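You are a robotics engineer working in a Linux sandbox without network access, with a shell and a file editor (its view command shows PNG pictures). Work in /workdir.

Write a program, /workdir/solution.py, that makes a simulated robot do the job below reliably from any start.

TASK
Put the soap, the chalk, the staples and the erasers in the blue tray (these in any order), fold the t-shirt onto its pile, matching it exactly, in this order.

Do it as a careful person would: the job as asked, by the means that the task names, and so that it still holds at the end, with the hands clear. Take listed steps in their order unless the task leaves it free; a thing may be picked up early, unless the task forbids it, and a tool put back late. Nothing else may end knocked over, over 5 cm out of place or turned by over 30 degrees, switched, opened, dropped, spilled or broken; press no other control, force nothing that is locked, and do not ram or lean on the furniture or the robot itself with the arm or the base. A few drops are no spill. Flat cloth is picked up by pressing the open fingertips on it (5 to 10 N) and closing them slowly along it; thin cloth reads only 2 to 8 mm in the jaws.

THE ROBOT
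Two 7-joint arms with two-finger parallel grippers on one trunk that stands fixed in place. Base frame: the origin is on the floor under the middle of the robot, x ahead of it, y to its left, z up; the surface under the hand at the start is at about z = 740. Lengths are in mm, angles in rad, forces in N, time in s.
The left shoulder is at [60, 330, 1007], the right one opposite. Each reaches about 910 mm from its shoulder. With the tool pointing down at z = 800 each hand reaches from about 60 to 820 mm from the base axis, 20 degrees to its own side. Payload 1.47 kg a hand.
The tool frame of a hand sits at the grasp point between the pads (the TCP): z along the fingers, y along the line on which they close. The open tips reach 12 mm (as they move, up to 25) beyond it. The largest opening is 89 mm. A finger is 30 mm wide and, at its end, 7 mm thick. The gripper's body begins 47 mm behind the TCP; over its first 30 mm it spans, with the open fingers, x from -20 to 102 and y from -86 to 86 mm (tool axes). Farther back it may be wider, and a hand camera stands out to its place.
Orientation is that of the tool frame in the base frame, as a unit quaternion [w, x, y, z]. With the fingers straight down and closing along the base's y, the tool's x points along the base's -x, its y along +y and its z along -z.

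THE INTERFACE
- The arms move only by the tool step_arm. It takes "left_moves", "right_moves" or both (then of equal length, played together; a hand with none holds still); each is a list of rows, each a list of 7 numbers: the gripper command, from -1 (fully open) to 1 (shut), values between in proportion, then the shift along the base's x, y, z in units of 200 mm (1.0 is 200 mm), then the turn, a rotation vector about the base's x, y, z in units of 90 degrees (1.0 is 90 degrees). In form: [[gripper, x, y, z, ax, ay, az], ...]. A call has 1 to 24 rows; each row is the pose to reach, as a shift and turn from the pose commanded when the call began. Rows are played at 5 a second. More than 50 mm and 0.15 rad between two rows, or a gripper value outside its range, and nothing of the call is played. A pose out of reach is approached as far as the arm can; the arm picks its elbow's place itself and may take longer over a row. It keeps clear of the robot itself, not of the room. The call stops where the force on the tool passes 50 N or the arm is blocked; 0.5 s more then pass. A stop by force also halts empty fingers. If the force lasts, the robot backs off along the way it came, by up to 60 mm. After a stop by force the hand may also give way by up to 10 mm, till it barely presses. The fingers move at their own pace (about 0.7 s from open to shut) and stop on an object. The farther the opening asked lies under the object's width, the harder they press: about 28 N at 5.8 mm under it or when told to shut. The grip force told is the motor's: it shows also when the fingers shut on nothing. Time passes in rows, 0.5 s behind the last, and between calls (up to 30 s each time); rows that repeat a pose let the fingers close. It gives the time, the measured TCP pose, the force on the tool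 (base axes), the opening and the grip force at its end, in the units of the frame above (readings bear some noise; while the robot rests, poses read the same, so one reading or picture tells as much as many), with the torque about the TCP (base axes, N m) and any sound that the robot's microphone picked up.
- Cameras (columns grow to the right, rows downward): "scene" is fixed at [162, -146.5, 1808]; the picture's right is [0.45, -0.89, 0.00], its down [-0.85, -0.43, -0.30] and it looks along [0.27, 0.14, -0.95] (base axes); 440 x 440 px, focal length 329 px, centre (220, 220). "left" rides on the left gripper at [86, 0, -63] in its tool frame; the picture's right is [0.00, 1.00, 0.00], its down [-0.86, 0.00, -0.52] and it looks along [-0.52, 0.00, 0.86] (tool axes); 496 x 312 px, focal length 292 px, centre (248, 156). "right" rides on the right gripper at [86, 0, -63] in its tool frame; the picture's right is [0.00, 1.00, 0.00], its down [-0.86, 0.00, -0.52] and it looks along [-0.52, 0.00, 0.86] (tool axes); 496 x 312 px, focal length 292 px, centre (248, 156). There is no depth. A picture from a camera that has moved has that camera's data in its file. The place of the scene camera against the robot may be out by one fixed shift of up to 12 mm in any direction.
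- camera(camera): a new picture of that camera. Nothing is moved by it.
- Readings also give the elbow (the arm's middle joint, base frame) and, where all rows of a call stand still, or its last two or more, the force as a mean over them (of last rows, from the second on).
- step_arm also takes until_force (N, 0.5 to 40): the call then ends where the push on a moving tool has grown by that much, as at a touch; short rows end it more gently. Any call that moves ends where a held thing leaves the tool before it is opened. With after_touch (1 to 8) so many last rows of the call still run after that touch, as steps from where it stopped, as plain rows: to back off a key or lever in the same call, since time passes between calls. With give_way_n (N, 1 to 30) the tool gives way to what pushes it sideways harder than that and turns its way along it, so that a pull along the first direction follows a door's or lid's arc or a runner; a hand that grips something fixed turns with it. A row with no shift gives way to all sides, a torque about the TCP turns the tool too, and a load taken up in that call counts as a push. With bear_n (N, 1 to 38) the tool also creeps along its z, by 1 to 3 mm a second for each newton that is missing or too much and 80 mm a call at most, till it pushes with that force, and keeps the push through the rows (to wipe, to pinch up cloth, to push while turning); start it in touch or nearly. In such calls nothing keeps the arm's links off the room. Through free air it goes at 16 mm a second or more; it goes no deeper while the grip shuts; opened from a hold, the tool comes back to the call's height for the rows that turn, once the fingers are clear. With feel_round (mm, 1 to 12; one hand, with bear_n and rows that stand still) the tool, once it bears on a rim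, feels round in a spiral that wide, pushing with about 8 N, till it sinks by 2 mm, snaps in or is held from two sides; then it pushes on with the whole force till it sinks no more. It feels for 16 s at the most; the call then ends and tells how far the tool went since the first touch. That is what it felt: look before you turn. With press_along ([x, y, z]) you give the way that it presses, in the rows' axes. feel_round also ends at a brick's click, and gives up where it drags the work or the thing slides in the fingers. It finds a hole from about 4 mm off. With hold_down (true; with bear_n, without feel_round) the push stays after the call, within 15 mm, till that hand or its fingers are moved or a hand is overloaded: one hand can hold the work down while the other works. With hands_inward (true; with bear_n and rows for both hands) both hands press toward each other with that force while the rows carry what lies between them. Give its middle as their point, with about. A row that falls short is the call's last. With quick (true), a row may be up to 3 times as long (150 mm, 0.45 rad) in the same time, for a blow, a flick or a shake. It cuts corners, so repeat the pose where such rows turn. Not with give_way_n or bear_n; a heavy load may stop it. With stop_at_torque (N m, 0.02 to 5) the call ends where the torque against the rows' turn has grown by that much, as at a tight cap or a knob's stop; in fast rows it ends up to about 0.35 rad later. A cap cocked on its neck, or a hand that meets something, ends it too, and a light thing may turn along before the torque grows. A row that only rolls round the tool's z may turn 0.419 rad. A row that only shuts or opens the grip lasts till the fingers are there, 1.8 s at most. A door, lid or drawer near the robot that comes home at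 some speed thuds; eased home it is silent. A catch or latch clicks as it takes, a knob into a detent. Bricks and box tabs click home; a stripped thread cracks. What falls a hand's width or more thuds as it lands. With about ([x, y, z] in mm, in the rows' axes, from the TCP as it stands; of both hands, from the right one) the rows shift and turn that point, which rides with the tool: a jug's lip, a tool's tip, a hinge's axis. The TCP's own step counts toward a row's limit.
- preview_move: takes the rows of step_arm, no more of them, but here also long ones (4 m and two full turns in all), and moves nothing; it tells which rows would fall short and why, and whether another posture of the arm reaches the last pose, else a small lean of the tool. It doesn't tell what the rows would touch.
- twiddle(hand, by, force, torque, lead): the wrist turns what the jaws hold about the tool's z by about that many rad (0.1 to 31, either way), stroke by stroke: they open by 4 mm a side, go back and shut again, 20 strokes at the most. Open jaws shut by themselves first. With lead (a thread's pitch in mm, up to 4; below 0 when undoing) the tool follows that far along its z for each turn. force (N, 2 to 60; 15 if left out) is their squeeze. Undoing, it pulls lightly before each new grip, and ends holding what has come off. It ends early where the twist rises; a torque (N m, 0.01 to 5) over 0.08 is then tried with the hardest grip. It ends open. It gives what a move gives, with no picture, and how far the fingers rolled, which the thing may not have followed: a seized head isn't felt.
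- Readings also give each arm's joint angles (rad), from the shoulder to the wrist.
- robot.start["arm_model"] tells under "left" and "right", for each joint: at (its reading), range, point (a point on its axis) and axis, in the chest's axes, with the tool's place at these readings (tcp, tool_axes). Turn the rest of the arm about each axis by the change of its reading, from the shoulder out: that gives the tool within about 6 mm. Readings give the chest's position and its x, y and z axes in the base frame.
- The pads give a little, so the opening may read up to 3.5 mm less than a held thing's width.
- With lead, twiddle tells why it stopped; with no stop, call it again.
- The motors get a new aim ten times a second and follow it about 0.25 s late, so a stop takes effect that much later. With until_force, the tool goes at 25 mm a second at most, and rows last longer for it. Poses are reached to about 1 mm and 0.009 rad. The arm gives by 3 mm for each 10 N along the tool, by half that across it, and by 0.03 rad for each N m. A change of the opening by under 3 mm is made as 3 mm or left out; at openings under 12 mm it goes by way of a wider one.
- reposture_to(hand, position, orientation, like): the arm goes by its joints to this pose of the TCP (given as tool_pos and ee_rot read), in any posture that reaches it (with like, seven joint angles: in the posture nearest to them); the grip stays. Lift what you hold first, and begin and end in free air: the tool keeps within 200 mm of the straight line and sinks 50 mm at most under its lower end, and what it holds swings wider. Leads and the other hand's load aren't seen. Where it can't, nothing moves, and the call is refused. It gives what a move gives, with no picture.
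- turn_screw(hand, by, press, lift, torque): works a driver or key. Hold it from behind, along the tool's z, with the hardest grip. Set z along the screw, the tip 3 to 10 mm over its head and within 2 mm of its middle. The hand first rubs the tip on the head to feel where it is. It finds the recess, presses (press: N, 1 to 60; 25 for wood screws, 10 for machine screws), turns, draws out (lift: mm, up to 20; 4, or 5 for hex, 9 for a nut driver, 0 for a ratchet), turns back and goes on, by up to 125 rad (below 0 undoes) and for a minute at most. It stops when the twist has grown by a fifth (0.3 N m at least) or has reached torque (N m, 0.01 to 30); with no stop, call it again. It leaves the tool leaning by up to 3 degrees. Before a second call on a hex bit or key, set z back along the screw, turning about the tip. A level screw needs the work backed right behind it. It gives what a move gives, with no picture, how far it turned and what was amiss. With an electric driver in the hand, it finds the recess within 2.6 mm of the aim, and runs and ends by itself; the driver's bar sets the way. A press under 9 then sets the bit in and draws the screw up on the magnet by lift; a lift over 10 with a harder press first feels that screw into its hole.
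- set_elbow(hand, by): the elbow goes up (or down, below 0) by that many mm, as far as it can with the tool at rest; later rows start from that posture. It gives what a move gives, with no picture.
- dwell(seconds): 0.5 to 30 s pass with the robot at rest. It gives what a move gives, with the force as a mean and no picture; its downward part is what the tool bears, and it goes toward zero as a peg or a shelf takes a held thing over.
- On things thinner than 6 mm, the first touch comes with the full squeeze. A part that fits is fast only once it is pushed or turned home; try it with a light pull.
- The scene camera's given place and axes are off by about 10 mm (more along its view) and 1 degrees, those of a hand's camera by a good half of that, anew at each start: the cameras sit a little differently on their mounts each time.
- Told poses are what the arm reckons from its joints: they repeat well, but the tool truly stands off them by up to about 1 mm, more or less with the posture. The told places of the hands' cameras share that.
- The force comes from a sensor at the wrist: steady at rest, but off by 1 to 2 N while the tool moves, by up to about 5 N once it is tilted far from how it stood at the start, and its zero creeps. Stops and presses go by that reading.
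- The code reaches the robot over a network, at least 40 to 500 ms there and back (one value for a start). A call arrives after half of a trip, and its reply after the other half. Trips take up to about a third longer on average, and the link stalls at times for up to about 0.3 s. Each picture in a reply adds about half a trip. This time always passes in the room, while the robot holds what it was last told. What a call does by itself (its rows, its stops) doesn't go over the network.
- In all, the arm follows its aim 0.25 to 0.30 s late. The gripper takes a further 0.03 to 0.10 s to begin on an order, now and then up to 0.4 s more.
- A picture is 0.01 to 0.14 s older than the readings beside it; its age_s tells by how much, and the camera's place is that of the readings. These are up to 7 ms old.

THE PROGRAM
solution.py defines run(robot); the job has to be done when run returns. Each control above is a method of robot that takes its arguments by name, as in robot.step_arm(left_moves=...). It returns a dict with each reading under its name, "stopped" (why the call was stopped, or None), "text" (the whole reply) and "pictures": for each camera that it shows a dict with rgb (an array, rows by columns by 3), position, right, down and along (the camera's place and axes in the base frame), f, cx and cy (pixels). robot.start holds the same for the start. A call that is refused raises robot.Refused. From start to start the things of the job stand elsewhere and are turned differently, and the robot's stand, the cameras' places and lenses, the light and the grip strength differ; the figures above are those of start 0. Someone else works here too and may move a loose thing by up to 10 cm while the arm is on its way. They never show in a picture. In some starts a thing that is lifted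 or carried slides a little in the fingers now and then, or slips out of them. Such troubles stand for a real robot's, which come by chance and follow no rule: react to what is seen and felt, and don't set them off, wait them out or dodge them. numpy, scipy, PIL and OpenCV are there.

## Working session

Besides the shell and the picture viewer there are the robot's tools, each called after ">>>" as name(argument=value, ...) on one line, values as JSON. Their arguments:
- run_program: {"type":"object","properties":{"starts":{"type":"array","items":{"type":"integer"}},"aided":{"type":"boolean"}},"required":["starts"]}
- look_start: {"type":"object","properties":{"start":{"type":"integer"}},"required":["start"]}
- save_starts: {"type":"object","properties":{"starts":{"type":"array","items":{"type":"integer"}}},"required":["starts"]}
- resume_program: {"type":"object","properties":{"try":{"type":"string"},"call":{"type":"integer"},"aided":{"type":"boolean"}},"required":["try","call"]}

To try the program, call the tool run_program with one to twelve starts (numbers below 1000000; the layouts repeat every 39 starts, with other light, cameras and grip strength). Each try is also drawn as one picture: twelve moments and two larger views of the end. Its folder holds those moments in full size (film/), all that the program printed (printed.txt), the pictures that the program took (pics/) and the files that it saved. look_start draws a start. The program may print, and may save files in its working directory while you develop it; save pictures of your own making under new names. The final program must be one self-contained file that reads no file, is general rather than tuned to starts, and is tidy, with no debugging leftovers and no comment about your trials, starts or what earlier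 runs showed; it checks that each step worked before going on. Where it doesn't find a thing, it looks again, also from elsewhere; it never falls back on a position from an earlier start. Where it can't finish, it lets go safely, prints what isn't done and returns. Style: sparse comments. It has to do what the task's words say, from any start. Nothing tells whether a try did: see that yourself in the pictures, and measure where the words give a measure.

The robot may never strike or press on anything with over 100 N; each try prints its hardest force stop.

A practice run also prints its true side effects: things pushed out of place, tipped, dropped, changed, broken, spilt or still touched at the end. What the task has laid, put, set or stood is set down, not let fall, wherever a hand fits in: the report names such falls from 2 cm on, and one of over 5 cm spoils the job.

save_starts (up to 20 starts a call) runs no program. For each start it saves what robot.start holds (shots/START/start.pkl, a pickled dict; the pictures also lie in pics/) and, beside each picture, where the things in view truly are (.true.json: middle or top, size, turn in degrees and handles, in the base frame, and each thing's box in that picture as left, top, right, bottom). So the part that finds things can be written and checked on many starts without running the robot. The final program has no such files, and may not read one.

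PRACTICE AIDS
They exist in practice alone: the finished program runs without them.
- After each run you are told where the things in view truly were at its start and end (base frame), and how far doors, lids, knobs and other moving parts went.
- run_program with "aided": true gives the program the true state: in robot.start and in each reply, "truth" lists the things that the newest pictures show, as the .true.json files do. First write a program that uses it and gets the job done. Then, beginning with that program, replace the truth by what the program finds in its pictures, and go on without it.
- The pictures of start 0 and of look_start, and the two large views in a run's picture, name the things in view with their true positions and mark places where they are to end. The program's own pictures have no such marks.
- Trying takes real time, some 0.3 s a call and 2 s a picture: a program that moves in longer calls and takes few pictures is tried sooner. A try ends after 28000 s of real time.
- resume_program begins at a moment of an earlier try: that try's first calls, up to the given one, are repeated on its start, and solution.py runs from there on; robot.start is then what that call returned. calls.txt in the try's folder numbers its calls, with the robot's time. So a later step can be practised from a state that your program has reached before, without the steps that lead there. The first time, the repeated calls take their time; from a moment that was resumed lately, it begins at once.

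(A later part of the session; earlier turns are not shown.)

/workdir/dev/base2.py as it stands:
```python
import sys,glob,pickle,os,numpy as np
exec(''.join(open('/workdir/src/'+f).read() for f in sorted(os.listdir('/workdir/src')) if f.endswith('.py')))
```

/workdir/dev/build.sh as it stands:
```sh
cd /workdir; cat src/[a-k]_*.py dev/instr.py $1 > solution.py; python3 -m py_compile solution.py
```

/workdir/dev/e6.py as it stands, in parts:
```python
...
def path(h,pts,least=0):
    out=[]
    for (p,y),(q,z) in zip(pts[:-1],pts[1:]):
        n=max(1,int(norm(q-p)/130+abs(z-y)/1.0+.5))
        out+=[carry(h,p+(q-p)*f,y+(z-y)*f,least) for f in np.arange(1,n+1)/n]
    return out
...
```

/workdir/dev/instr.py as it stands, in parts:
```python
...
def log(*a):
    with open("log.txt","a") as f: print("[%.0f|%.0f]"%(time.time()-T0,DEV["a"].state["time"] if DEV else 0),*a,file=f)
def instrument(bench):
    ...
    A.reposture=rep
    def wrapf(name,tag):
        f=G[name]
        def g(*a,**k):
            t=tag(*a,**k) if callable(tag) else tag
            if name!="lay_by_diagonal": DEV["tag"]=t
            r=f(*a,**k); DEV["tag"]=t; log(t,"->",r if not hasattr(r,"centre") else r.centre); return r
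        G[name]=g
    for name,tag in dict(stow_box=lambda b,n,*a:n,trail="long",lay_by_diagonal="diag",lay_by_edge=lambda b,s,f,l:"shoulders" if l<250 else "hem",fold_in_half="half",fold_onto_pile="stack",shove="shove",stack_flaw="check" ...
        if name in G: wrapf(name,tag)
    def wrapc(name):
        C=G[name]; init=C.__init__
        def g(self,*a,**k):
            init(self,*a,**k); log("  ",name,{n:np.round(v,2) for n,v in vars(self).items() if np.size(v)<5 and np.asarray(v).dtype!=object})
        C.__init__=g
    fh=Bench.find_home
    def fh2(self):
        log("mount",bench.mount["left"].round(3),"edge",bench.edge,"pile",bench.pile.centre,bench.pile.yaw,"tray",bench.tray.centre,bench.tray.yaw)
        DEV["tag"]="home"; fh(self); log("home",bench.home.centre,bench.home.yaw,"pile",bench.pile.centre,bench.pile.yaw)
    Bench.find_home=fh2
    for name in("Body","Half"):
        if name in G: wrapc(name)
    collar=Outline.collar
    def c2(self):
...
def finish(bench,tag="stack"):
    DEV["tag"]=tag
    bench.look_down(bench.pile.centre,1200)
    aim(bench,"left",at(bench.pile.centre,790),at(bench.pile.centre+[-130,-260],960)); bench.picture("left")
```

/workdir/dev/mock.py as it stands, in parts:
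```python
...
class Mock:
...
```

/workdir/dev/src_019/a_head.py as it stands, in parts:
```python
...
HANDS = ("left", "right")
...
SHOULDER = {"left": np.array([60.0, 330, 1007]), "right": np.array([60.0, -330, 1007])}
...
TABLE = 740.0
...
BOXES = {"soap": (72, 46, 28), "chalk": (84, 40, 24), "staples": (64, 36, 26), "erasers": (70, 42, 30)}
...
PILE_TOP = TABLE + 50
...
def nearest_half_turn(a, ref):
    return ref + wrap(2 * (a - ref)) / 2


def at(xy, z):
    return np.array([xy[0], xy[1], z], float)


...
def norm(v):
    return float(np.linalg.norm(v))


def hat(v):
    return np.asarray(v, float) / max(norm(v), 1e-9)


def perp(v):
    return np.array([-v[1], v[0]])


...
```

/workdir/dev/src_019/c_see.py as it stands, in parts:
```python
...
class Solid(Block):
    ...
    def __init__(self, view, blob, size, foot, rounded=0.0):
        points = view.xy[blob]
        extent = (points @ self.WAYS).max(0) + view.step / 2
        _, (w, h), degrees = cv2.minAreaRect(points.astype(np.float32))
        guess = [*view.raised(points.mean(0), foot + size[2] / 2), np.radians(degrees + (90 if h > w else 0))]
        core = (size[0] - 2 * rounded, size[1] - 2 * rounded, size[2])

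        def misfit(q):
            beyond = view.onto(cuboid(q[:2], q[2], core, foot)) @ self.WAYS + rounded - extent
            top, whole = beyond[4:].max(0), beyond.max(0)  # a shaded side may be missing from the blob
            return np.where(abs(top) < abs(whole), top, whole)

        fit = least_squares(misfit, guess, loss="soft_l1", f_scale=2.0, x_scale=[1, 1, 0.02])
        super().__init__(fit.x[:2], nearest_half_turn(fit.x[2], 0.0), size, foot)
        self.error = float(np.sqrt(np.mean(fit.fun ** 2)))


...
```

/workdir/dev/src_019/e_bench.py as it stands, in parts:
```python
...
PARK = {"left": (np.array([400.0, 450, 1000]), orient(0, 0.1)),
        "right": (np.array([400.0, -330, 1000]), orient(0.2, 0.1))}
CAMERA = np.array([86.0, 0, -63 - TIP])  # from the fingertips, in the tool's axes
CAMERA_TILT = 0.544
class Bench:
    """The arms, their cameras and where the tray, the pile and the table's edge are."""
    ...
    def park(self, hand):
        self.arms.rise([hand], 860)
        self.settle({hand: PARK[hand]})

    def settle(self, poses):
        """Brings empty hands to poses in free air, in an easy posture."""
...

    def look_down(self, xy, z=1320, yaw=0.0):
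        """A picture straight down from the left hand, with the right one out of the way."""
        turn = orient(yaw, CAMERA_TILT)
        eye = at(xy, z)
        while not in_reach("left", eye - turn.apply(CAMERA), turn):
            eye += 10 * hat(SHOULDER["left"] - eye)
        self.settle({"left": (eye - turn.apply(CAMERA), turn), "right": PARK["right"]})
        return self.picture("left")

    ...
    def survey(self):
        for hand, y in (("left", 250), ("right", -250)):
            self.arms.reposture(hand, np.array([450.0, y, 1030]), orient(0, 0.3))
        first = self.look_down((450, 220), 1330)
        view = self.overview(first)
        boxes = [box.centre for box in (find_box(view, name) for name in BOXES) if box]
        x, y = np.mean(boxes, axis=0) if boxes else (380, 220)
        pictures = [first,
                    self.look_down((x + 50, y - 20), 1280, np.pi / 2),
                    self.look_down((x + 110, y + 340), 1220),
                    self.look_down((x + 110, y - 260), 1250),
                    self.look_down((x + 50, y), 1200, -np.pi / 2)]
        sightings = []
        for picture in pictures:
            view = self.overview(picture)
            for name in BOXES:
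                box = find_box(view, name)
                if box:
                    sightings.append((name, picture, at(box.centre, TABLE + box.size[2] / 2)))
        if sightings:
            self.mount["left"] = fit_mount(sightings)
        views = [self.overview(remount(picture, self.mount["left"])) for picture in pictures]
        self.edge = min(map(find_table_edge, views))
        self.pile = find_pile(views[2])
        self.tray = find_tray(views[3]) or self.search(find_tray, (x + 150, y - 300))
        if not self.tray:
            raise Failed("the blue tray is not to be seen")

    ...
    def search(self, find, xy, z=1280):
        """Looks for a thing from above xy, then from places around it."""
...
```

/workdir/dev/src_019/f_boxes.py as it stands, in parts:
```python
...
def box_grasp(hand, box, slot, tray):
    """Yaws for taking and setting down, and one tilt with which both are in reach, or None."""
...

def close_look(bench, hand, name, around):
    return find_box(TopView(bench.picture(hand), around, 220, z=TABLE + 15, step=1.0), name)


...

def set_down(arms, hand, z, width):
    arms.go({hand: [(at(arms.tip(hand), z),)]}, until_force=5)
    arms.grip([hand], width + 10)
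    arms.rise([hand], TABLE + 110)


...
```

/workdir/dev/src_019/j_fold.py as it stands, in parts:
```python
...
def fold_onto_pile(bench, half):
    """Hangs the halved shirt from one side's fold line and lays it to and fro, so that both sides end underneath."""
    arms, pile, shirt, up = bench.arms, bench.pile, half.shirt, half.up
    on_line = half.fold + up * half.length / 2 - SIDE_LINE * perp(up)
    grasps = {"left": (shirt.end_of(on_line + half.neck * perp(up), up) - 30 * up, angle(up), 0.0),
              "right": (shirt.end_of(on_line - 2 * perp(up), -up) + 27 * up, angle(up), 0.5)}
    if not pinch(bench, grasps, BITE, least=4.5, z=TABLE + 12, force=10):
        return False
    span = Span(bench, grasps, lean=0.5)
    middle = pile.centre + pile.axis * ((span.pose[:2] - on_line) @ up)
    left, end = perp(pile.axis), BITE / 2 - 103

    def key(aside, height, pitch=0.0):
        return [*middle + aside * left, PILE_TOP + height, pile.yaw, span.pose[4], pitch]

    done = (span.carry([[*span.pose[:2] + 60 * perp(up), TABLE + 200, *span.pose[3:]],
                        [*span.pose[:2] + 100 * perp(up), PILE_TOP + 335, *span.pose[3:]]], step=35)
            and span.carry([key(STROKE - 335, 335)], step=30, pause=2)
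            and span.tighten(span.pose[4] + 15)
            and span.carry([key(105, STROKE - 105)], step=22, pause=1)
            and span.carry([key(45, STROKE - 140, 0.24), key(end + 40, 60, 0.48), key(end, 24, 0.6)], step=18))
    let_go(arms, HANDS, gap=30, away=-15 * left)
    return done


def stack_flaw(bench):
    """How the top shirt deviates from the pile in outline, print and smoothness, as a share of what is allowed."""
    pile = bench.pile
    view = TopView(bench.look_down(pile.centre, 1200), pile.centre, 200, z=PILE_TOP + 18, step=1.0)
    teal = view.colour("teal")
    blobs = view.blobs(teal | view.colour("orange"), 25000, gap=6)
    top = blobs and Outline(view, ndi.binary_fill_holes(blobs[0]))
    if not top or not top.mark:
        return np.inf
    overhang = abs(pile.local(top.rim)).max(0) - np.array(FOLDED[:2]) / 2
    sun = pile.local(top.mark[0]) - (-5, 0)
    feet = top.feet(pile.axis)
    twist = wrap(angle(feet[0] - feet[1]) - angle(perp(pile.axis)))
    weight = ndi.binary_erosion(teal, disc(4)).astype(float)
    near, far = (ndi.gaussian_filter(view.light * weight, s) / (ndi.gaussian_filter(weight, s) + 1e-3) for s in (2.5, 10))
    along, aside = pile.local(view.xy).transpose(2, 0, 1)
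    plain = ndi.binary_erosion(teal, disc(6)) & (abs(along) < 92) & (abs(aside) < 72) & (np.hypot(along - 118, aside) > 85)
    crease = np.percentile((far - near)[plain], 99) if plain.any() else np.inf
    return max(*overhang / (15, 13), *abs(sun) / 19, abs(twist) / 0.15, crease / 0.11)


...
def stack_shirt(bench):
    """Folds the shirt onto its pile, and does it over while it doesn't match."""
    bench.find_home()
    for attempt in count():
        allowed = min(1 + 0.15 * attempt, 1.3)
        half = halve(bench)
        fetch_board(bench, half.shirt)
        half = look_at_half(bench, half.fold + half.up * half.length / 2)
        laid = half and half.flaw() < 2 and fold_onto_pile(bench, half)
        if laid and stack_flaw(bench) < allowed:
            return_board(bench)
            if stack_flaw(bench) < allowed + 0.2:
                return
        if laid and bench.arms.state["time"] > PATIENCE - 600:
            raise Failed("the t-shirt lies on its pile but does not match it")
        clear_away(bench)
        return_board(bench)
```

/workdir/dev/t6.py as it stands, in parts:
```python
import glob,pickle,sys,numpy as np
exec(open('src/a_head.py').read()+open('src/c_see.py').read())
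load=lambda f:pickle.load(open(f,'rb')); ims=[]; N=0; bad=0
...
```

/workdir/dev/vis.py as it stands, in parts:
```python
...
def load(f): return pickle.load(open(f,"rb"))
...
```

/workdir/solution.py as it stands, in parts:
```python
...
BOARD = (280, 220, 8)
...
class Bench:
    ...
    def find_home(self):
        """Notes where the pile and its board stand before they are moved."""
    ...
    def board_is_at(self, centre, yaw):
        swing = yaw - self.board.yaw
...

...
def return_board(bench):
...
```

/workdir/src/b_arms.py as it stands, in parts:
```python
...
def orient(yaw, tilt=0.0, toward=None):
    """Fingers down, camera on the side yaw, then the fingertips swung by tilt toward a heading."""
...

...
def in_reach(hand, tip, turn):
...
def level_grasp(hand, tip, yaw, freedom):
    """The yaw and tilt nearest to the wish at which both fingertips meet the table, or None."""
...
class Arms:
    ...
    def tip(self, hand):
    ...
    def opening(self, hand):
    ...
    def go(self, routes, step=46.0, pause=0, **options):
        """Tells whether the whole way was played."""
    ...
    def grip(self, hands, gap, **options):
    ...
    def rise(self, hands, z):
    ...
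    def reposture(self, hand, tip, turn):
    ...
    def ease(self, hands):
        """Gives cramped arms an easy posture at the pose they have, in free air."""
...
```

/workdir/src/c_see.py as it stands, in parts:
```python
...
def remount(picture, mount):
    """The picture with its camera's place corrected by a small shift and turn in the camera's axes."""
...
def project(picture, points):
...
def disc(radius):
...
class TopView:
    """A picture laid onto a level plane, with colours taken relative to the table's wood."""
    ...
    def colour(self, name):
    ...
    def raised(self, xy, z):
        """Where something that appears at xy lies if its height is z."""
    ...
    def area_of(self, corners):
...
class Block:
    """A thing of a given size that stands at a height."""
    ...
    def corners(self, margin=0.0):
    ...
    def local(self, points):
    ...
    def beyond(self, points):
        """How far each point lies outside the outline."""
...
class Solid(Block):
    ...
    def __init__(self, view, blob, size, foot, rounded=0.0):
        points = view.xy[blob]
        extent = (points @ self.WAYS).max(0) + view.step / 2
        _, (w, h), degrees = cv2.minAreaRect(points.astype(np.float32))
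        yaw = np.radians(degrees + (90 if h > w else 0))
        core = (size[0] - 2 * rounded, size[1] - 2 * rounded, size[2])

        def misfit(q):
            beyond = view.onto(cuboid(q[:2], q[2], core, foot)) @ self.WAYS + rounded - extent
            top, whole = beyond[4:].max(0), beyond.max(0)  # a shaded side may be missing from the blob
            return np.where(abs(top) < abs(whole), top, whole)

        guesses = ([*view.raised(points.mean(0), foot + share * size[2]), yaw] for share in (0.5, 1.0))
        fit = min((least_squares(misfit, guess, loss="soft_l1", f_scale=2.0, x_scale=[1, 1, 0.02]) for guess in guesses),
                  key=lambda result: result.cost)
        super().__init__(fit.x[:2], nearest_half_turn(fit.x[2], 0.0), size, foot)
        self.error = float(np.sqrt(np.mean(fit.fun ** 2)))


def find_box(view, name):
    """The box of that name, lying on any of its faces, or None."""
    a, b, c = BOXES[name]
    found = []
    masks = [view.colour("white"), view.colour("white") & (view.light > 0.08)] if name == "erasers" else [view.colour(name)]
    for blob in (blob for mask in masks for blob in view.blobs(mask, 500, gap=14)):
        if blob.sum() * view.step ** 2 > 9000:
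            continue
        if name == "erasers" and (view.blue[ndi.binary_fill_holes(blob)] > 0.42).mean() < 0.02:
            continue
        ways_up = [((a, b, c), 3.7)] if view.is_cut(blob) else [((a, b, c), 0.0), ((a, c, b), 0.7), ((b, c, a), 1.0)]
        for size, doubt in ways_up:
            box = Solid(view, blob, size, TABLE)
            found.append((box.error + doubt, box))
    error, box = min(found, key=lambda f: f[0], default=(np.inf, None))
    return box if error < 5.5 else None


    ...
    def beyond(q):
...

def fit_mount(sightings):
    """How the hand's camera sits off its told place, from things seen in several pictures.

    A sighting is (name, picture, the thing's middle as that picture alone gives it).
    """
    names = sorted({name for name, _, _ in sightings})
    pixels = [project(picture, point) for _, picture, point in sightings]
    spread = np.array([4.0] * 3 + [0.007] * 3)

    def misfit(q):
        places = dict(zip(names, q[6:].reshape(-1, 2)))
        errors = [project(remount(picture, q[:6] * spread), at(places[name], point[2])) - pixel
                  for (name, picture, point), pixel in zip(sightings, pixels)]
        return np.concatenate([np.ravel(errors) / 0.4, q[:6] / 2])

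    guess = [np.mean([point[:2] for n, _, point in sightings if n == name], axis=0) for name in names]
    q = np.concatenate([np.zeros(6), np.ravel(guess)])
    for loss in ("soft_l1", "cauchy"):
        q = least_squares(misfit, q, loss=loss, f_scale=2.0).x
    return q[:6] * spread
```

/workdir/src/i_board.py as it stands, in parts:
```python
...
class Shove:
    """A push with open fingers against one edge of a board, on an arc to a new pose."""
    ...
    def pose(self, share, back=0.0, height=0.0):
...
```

```bash
cd /workdir; python3 - <<'E'
import sys; sys.path.insert(0,'dev'); from ed import sub
sub('src/c_see.py','''        yaw = np.radians(degrees + (90 if h > w else 0))
''','''        guess = [*view.raised(points.mean(0), foot + size[2] / 2), np.radians(degrees + (90 if h > w else 0))]
''')
sub('src/c_see.py','''        guesses = ([*view.raised(points.mean(0), foot + share * size[2]), yaw] for share in (0.5, 1.0))
        fit = min((least_squares(misfit, guess, loss="soft_l1", f_scale=2.0, x_scale=[1, 1, 0.02]) for guess in guesses),
                  key=lambda result: result.cost)
''','''        fit = least_squares(misfit, guess, loss="soft_l1", f_scale=2.0, x_scale=[1, 1, 0.02])
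''')
sub('src/c_see.py','((a, c, b), 0.7), ((b, c, a), 1.0)]','((a, c, b), 1.0), ((b, c, a), 2.0)]')
s=open('src/c_see.py').read()
s=s[:s.index('def fit_mount(')]+'''def fit_mounts(shots):
    """How the hands' cameras sit off their told places, from the boxes in several shots (hand, view)."""
    sightings = []
    for (hand, view), (i, name) in product(shots, enumerate(BOXES)):
        box = find_box(view, name)
        if box:
            sightings.append((HANDS.index(hand), i, view.picture, at(box.centre, TABLE + box.size[2] / 2)))
    spread = np.array([4.0] * 3 + [0.007] * 3)

    def misfit(q):
        mounts, places = q[:12].reshape(2, 6) * spread, q[12:].reshape(-1, 2)
        errors = [project(remount(picture, mounts[k]), at(places[i], point[2])) - project(picture, point)
                  for k, i, picture, point in sightings]
        return np.concatenate([np.ravel(errors) / 0.4, q[:12] / 2])

    places = [np.median([point[:2] for _, j, _, point in sightings if j == i] or [(0, 0)], axis=0) for i in range(len(BOXES))]
    q = np.concatenate([np.zeros(12), np.ravel(places)])
    for loss in ("soft_l1", "cauchy"):
        q = least_squares(misfit, q, loss=loss, f_scale=2.0).x
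    return dict(zip(HANDS, q[:12].reshape(2, 6) * spread))


'''
open('src/c_see.py','w').write(s)
s=open('src/e_bench.py').read()
a=s.index('    def look_down('); b=s.index('        self.edge = min(')
s=s[:a]+'''    def look_down(self, xy, z=1320, yaw=0.0, hand="left"):
        """A picture straight down from one hand, with the other one out of the way."""
        turn = orient(yaw, CAMERA_TILT)
        eye = at(xy, z)
        while not in_reach(hand, eye - turn.apply(CAMERA), turn):
            eye += 10 * hat(SHOULDER[hand] - eye)
        self.settle({**PARK, hand: (eye - turn.apply(CAMERA), turn)})
        return self.picture(hand)

    @staticmethod
    def overview(picture):
        return TopView(picture, (520, 220), (400, 680), z=TABLE + 15, step=1.5)

    def survey(self):
        for hand, y in (("left", 250), ("right", -250)):
            self.arms.reposture(hand, np.array([450.0, y, 1030]), orient(0, 0.3))
        first = self.look_down((450, 220), 1330)
        view = self.overview(first)
        boxes = [box.centre for box in (find_box(view, name) for name in BOXES) if box]
        x, y = np.mean(boxes, axis=0) if boxes else (380, 220)
        pictures = [first,
                    self.look_down((x + 50, y - 20), 1280, np.pi / 2),
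                    self.look_down((x + 110, y + 340), 1220),
                    self.look_down((x + 110, y - 260), 1250),
                    self.look_down((x + 50, y), 1200, -np.pi / 2)]
        self.park("left")
        right = [self.look_down((x + 20, y - 120), z, yaw, "right") for z, yaw in ((1250, 0.2), (1050, np.pi / 2))]
        self.park("right")
        self.mount = fit_mounts([(h, self.overview(p)) for h, taken in zip(HANDS, (pictures, right)) for p in taken])
        views = [self.overview(remount(picture, self.mount["left"])) for picture in pictures]
'''+s[b:]
open('src/e_bench.py','w').write(s)
s=open('src/f_boxes.py').read()
a=s.index('def close_look('); b=s.index('def set_down(')
s=s[:a]+'''def close_look(bench, hand, around):
    return TopView(bench.picture(hand), around, 220, z=TABLE + 15, step=1.0)


def finger_room(box, points):
    along, across = abs(box.local(points)).T
    return across[along < 22].min(initial=np.inf) - box.size[1] / 2


def roomier_place(bench, view, box):
    """For a box that lies too close to other things for the fingers, the nearest free place; else None."""
    things = np.any([view.colour(name) for name in ("blue", "teal", "orange", "white", "soap", "chalk", "staples")], axis=0)
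    things &= ~view.area_of(box.corners(4)) & (view.xy[..., 0] > bench.edge + 20)
    things = ndi.binary_opening(things, disc(2))
    if finger_room(box, view.xy[things]) > 24:
        return None
    taken = view.xy[::3, ::3][(things | ~view.seen)[::3, ::3]]
    clearance = min(box.beyond(taken).min() - 2, 4)
    for shift in sorted(np.mgrid[-120:121:6, -120:121:6].reshape(2, -1).T, key=norm):
        way = [Block(box.centre + share * shift, box.yaw, box.size, TABLE) for share in (1, 0.7, 0.4, 0.2)]
        if (way[0].corners()[:, 0].min() > bench.edge + 22 and finger_room(way[0], taken) > 32
                and all(place.beyond(taken).min() > clearance for place in way)):
            return way[0].centre
    return None


def drag_box(arms, hand, box, place):
    """Slides the box with the shut fingertips pressed on its top."""
    top = at(box.centre, TABLE + box.size[2])
    arms.go({hand: [(top + [0, 0, 22], None, 0)]}, pause=3)
    arms.go({hand: [(top - [0, 0, 8],)]}, until_force=3)
    arms.go({hand: [(arms.tip(hand) + at(place - box.centre, 0),)]}, step=7, bear_n=6)
    arms.rise([hand], TABLE + 100)
    box.place(place, box.yaw)


def take_box(bench, hand, name, box, slot):
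    """Grips the box, following it if it is moved meanwhile. Returns it as last seen, or None."""
    arms, drags = bench.arms, 0
    for _ in range(7):
        grasp = box_grasp(hand, box, slot, bench.tray)
        if not grasp:
            return None
        yaw, _, tilt = grasp
        turn = orient(yaw, tilt)
        goal = at(box.centre, TABLE + 7 + 15 * np.sin(tilt))
        if not arms.go({hand: [(goal - turn.apply([0, 0, 100]), turn, 89)]}, pause=3 if drags else 0):
            return None
        arms.ease([hand])
        view = close_look(bench, hand, box.centre)
        seen = find_box(view, name)
        if not seen:
            arms.go({hand: [(at(box.centre, TABLE + 240), orient(yaw, 0.15))]})
            box = find_box(close_look(bench, hand, box.centre), name)
            if not box:
                return None
            continue
        moved, box = norm(seen.centre - box.centre) > 25 or abs(np.sin(seen.yaw - box.yaw)) > 0.3, seen
        if moved:
            continue
        place = roomier_place(bench, view, box) if drags < 3 else None
        if place is not None:
            drag_box(arms, hand, box, place)
            drags += 1
            continue
        turn = orient(nearest_half_turn(box.yaw, yaw), tilt)
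        goal = at(box.centre, goal[2])
        arms.go({hand: [(goal - turn.apply([0, 0, box.size[2] + 8]), turn, box.size[1] + 24)]})
        if arms.go({hand: [(goal,)]}, until_force=8):
            arms.grip([hand], 0)
            if abs(arms.opening(hand) - box.size[1]) < 6:
                return box
            arms.grip([hand], max(box.size[1], arms.opening(hand)) + 20)
        return None
    return None


'''+s[b:]
open('src/f_boxes.py','w').write(s)
sub('src/j_fold.py','middle = pile.centre + pile.axis * ((span.pose[:2] - on_line) @ up)','middle = pile.centre + pile.axis * ((span.pose[:2] - on_line) @ up + 4)')
sub('src/j_fold.py','''def stack_flaw(bench):''','''def pat_down(bench):
    """Flattens the folds, which bulge most at the near end."""
    arms, pile = bench.arms, bench.pile
    for along, aside in ((-90, 50), (-90, -45), (-25, -45), (-25, 50)):
        xy = pile.centre + along * pile.axis + aside * perp(pile.axis)
        grasp = level_grasp("left", at(xy, PILE_TOP), pile.yaw, 0.3)
        if grasp and arms.go({"left": [(at(xy, PILE_TOP + 75), orient(*grasp), 50)]}):
            arms.go({"left": [(at(xy, PILE_TOP - 5),)]}, until_force=6)
            arms.go({"left": [(at(xy, PILE_TOP + 75),)]}, step=20)


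def stack_flaw(bench):''')
sub('src/j_fold.py','''        if laid and stack_flaw(bench) < allowed:
''','''        if laid and stack_flaw(bench) < allowed:
            pat_down(bench)
''')
s=open('dev/instr.py').read()
s=s.replace('"pile",bench.pile.centre,bench.pile.yaw,"tray"','"pile",bench.pile.centre if bench.pile else np.zeros(2),bench.pile.yaw if bench.pile else 0,"tray"').replace('log("mount",bench.mount["left"].round(3),','log("mount",bench.mount["left"].round(3),bench.mount["right"].round(3),')
s=s.replace('shove="shove",','slide_board="shove",pat_down="pat",drag_box=lambda *a:DEV["tag"],')
s=s.replace('    fh=Bench.find_home','''    do=Shove.do
    def do2(self,b):
        r=do(self,b); log("  push","FLNR"[self.side],self.hand(),round(self.length),self.centre,round(self.yaw,2),r); return r
    Shove.do=do2
    rp2=G["roomier_place"]
    def rp3(b,v,box):
        r=rp2(b,v,box); log("   seen",box.centre,round(box.yaw,2),box.size,round(box.error,1),"drag to",r); return r
    G["roomier_place"]=rp3
    fh=Bench.find_home''')
open('dev/instr.py','w').write(s)
E
cat > dev/t22.py <<'E'
exec(open('/workdir/dev/base2.py').read())
import re,time
class B: pass
LAY="0:600,200 1:500,275 2:650,175 3:650,150 4:650,125 5:650,225 6:550,225 7:600,175 8:650,175 9:550,300 10:550,250 11:500,325 12:550,150 13:550,300 14:500,200 15:500,150 16:650,200 17:650,100 18:550,225 19:650,250 20:600,200 21:600,250 22:650,150 23:600,200 24:650,225 25:550,150 26:550,275 27:650,150 28:600,275 29:550,275 30:600,175 31:600,200 32:650,150 33:600,200 34:600,225 35:650,125 36:550,125 37:500,125 38:600,250"
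LAY={int(a.split(':')[0]):tuple(map(int,a.split(':')[1].split(','))) for a in LAY.split()}
fr=finger_room; first=[]
def finger_room(b,p):
    r=fr(b,p); first.append(r); return r
R=[]
for f in sorted(glob.glob('/workdir/runs/*/s*.pkl')):
    name=f.split('_')[-1][:-4]
    if name not in BOXES or int(f.split('/')[-1][1:4])>20: continue
    d=pickle.load(open(f,'rb'))
    if not d.get('truth') or d['pic']['position'][2]>1000: continue
    T=[x for x in d['truth'] if x['name']==name]
    if not T or abs(T[0]['centre'][2]-TABLE-BOXES[name][2]/2)>2: continue
    c=np.array(T[0]['centre'][:2]); v=TopView(d['pic'],c,220,z=TABLE+15,step=1.0); b=find_box(v,name)
    if not b: continue
    be=B(); be.edge=LAY[int(re.search(r'start(\d+)',f)[1])%39][0]-312; first.clear(); t=time.time()
    p=roomier_place(be,v,b); R.append(first[0])
    if first[0]<30: print(f[14:],T[0]['centre'],round(first[0]),p is not None and (p-b.centre).round(),round(time.time()-t,1))
print(len(R),np.percentile(np.minimum(R,200),[5,10,20,50]))
E
python3 dev/t22.py
```

```text
010_start14/s011_left_chalk.pkl [341.0, 254.0, 752.0] 30 False 0.0
019_start13/s008_right_erasers.pkl [306.0, 52.0, 755.0] 17 [-18.   0.] 0.0
019_start13/s009_right_erasers.pkl [306.0, 52.0, 755.0] 17 [-12.  12.] 0.0
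019_start13/s010_right_erasers.pkl [306.0, 52.0, 755.0] 16 [-18.   0.] 0.0
019_start13/s011_right_erasers.pkl [306.0, 52.0, 755.0] 14 [-18.   6.] 0.0
019_start13/s013_right_erasers.pkl [306.0, 52.0, 755.0] 10 [-24.   0.] 0.0
019_start13/s014_right_erasers.pkl [306.0, 52.0, 755.0] 7 [-24.   6.] 0.0
019_start13/s015_right_erasers.pkl [306.0, 52.0, 755.0] 7 [-24.  18.] 0.0
019_start13/s016_right_erasers.pkl [305.0, 52.0, 755.0] 6 [-24.  18.] 0.0
019_start13/s017_right_erasers.pkl [304.0, 52.0, 755.0] 7 [-24.  18.] 0.0
019_start13/s019_left_erasers.pkl [301.0, 52.0, 755.0] 7 [ 0. 42.] 0.0
019_start13/s020_left_erasers.pkl [301.0, 52.0, 755.0] 7 [ 0. 42.] 0.0
289 [ 56.03382652  76.0223342  110.47054761 200.        ]
```

```bash
cd /workdir; cat > dev/run4.py <<'E'
_init=Bench.__init__
def init(self,robot):
    _init(self,robot); instrument(self); DEV.update(cap=CAP,bench=self)
Bench.__init__=init
CAP=820
_run=run
def run(robot):
    try:
        _run(robot); b=DEV["bench"]
        if b.arms.state["time"]<CAP:
            DEV["cap"]=1e4; finish(b,"end")
    except Exception:
        import traceback; log(traceback.format_exc())
E
sh dev/build.sh dev/run4.py; cat dev/t5.py; timeout 550 python3 dev/t5.py | tail -20; tail -20 log.txt 2>/dev/null
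```

```text
import sys,os; sys.path.insert(0,'/workdir/dev'); from mock import *
os.makedirs('/tmp/m',exist_ok=True); os.chdir('/tmp/m'); open('log.txt','w')
exec(open('/workdir/solution.py').read())
r=Mock(0); b=Bench(r); p='018_start0/s0%02d*'
r.q=[p%i for i in range(1,6)]; b.survey(); print(b.edge,b.pile.centre,b.tray.centre)
try:
    r.q=[p%15]; stow_boxes(b)
    r.hold=6; r.q=[p%i for i in (16,17,18,19,20,21,22,16,23,24,25,16,27,28,29,17,18,19,20,21,22,16,23,24,25,16)]
    DEV["cap"]=500
    stack_shirt(b)
finally:
    print(open('log.txt').read()[-5000:])
[6|348]    bear l:[377, 335, 746] F[0.0, 0.0, 0.0] o6 r:[326, 152, 746] F[0.0, 0.0, 0.0] o6
[6|358]    unti l:[860, 232, 1175] F[0.0, 0.0, 0.0] o6 r:[804, 13, 1175] F[0.0, 0.0, 0.0] o6
[6|370] shoulders -> [-0.97  0.25]
[6|377]    collar 415 hem (227, 67) area 76820 hills 578
[6|377]    Body {'print_width': 27.78, 'skew': -1.17, 'up': array([-1.  ,  0.06]), 'drop': 77.92, 'middle': array([551.27,  12.16]), 'sides': array([ 49.36, 179.53])}
[6|388]    bear l:[451, 156, 746] F[0.0, 0.0, 0.0] o6 r:[649, 145, 752] F[0.0, 0.0, 0.0] o6
[6|398]    unti l:[287, 363, 1175] F[0.0, 0.0, 0.0] o6 r:[253, 140, 1175] F[0.0, 0.0, 0.0] o6
[6|411] shoulders -> [ 0.99 -0.15]
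[6|423]    collar 412 hem (224, 64) area 76724 hills 569
[6|423]    Body {'print_width': 52.8, 'skew': 0.66, 'up': array([ 0.95, -0.31]), 'drop': 131.41, 'middle': array([496.16,  22.32]), 'sides': array([179.29,  60.4 ])}
[6|434]    bear l:[685, -20, 748] F[0.0, 0.0, 0.0] o6 r:[391, -14, 746] F[0.0, 0.0, 0.0] o6
[6|444]    unti l:[292, 395, 1175] F[0.0, 0.0, 0.0] o6 r:[248, 108, 1175] F[0.0, 0.0, 0.0] o6
[6|457] hem -> [ 0.99 -0.15]
[6|464]    collar None hem None area 42544 hills 919
[6|464]    Body {'print_width': 97.32, 'skew': -0.75, 'up': array([-0.98,  0.21]), 'drop': 129.91, 'middle': array([417.57, 347.17]), 'sides': array([87.03, 91.06])}
[6|469]    bear l:[587, 424, 746] F[0.0, 0.0, 0.0] o6
[6|480] long -> True
[6|495]    bear l:[547, 143, 746] F[0.0, 0.0, 0.0] o6
[6|506] long -> True
Traceback (most recent call last):
  File "/workdir/dev/t5.py", line 10, in <module>
    stack_shirt(b)
    ~~~~~~~~~~~^^^
  File "<string>", line 1418, in stack_shirt
  File "<string>", line 1337, in halve
  File "<string>", line 1163, in spread
  File "<string>", line 1495, in g
  File "<string>", line 1091, in lay_by_diagonal
  File "<string>", line 856, in look_at_shirt
  File "<string>", line 590, in look_down
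  File "<string>", line 565, in picture
  File "<string>", line 1468, in picture
Failed: dev cap
```

```bash
cd /workdir; cat dev/mock.py; cat > dev/t23.py <<'E'
import sys,os; sys.path.insert(0,'/workdir/dev'); from mock import *
os.makedirs('/tmp/m',exist_ok=True); os.chdir('/tmp/m'); open('log.txt','w')
exec(open('/workdir/solution.py').read())
r=Mock(0); b=Bench(r); p='018_start0/s0%02d*'
r.q=[p%i for i in range(1,6)]; b.survey(); print(b.mount,b.edge,b.pile.centre,b.tray.centre)
try:
    r.q=[p%3]; b.find_home()
    Bench.look_at_board=lambda s:None
    for h in ((384,511),(482,468),(400,550),(570,600)):
        b.home=Block(h,0,BOARD,TABLE); b.board_is_at(np.array([420.,h[1]-160]),0.8); pat_down(b); return_board(b)
    r.q=['019_start13/s008*']*2+['019_start13/s007*']*5; b.edge=238
    print(take_box(b,'right','erasers',Block((306,52),1.57,BOXES['erasers'],TABLE),np.array([450,0.])))
finally:
    print(open('log.txt').read()[-5000:])
E
python3 dev/t23.py
```

```text
import pickle,glob,os,sys,numpy as np
from scipy.spatial.transform import Rotation as Rot
class Mock:
    class Refused(Exception): pass
    def __init__(s,start):
        s.start=s.st=pickle.load(open(f'/workdir/shots/{start}/start.pkl','rb')); s.q=[]; s.hold=3; s.worst=0
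    def camera(s,camera):
        f=s.q.pop(0) if len(s.q)>1 else s.q[0]
        d=pickle.load(open(glob.glob('/workdir/runs/'+f)[0],'rb')); return {"pictures":{camera:d.get('raw',d['pic'])}}
    def reposture_to(s,hand,position,orientation,like=None):
        s.st=dict(s.st,stopped=None); s.st[hand+'_tool_pos']=position; s.st[hand+'_ee_rot']=orientation; s.st[hand+'_joint angles']=like; return s.st
    def dwell(s,seconds): return s.st
    def step_arm(s,**k):
        st=dict(s.st,stopped=None,text='')
        for h in('left','right'):
            r=k.get(h+'_moves')
            if r is None: continue
            r=np.array(r); assert len(r)<=24; P=np.vstack([[0,0,0],r[:,1:4]*200]); R=Rot.from_rotvec(np.vstack([[0,0,0],r[:,4:]*np.pi/2]))
            assert np.linalg.norm(np.diff(P,axis=0),axis=1).max()<=50 and (R[1:]*R[:-1].inv()).magnitude().max()<=.15
            R0=Rot.from_quat(np.roll(st[h+'_ee_rot'],-1))
            for p,q in zip(P,R):
                z=(q*R0).apply([0,0,1.]); w=np.array(st[h+'_tool_pos'])+p-247*z-[60,330 if h=='left' else -330,1007]; a=w@z; d=np.hypot(a,np.linalg.norm(w-a*z)-76)
                if d>645 or np.hypot(*w[:2])<130: print('REACH',h,(np.array(st[h+'_tool_pos'])+p).round(),round(d),round(np.hypot(*w[:2]))); break
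            st[h+'_tool_pos']=list(np.array(st[h+'_tool_pos'])+P[-1]); st[h+'_ee_rot']=list(np.roll((R[-1]*R0).as_quat(),1)); st[h+'_opening']=max((1-r[-1,0])*44.5,s.hold); st['time']+=.5+.2*len(r)
        s.st=st; return st
{'left': array([-8.38,  0.83,  2.22,  0.02,  0.02, -0.  ]), 'right': array([-0.4 ,  0.46,  1.3 ,  0.02, -0.  , -0.  ])} 287.6032850200346 [531.89 559.64] [ 517.82 -132.91]
None
[3|44] mount [-8.38  0.83  2.22  0.02  0.02 -0.  ] [-0.4   0.46  1.3   0.02 -0.   -0.  ] edge 287.6032850200346 pile [531.89 559.64] 0.18922795112643453 tray [ 517.82 -132.91] 0.03288788476825477
[3|48] home [530.21 564.5 ] 0.13185307722084932 pile [531.89 559.64] 0.14685307722084934
[3|62] pat -> None
[3|71]   push N left 30 [441.83 371.42] 0.71 True
[3|85]   push R left 147 [392. 507.] 0 True
[3|85] shove -> None
[3|101] pat -> None
[3|110]   push N left 112 [510.62 373.12] 0.45 True
[3|123]   push R left 94 [490. 464.] 0 True
[3|123] shove -> None
[3|139] pat -> None
[3|156]   push N right 43 [451.87 418.62] 0.67 True
[3|168]   push R left 137 [408. 546.] 0 True
[3|168] shove -> None
[3|183] pat -> None
[3|197]   push R left 154 [400. 594.] 0 True
[3|211]   push N left 170 [570. 600.] 0 True
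[3|211] shove -> None
[4|216]    seen [316.1  107.74] 1.55 (70, 42, 30) 3.5 drag to None
```

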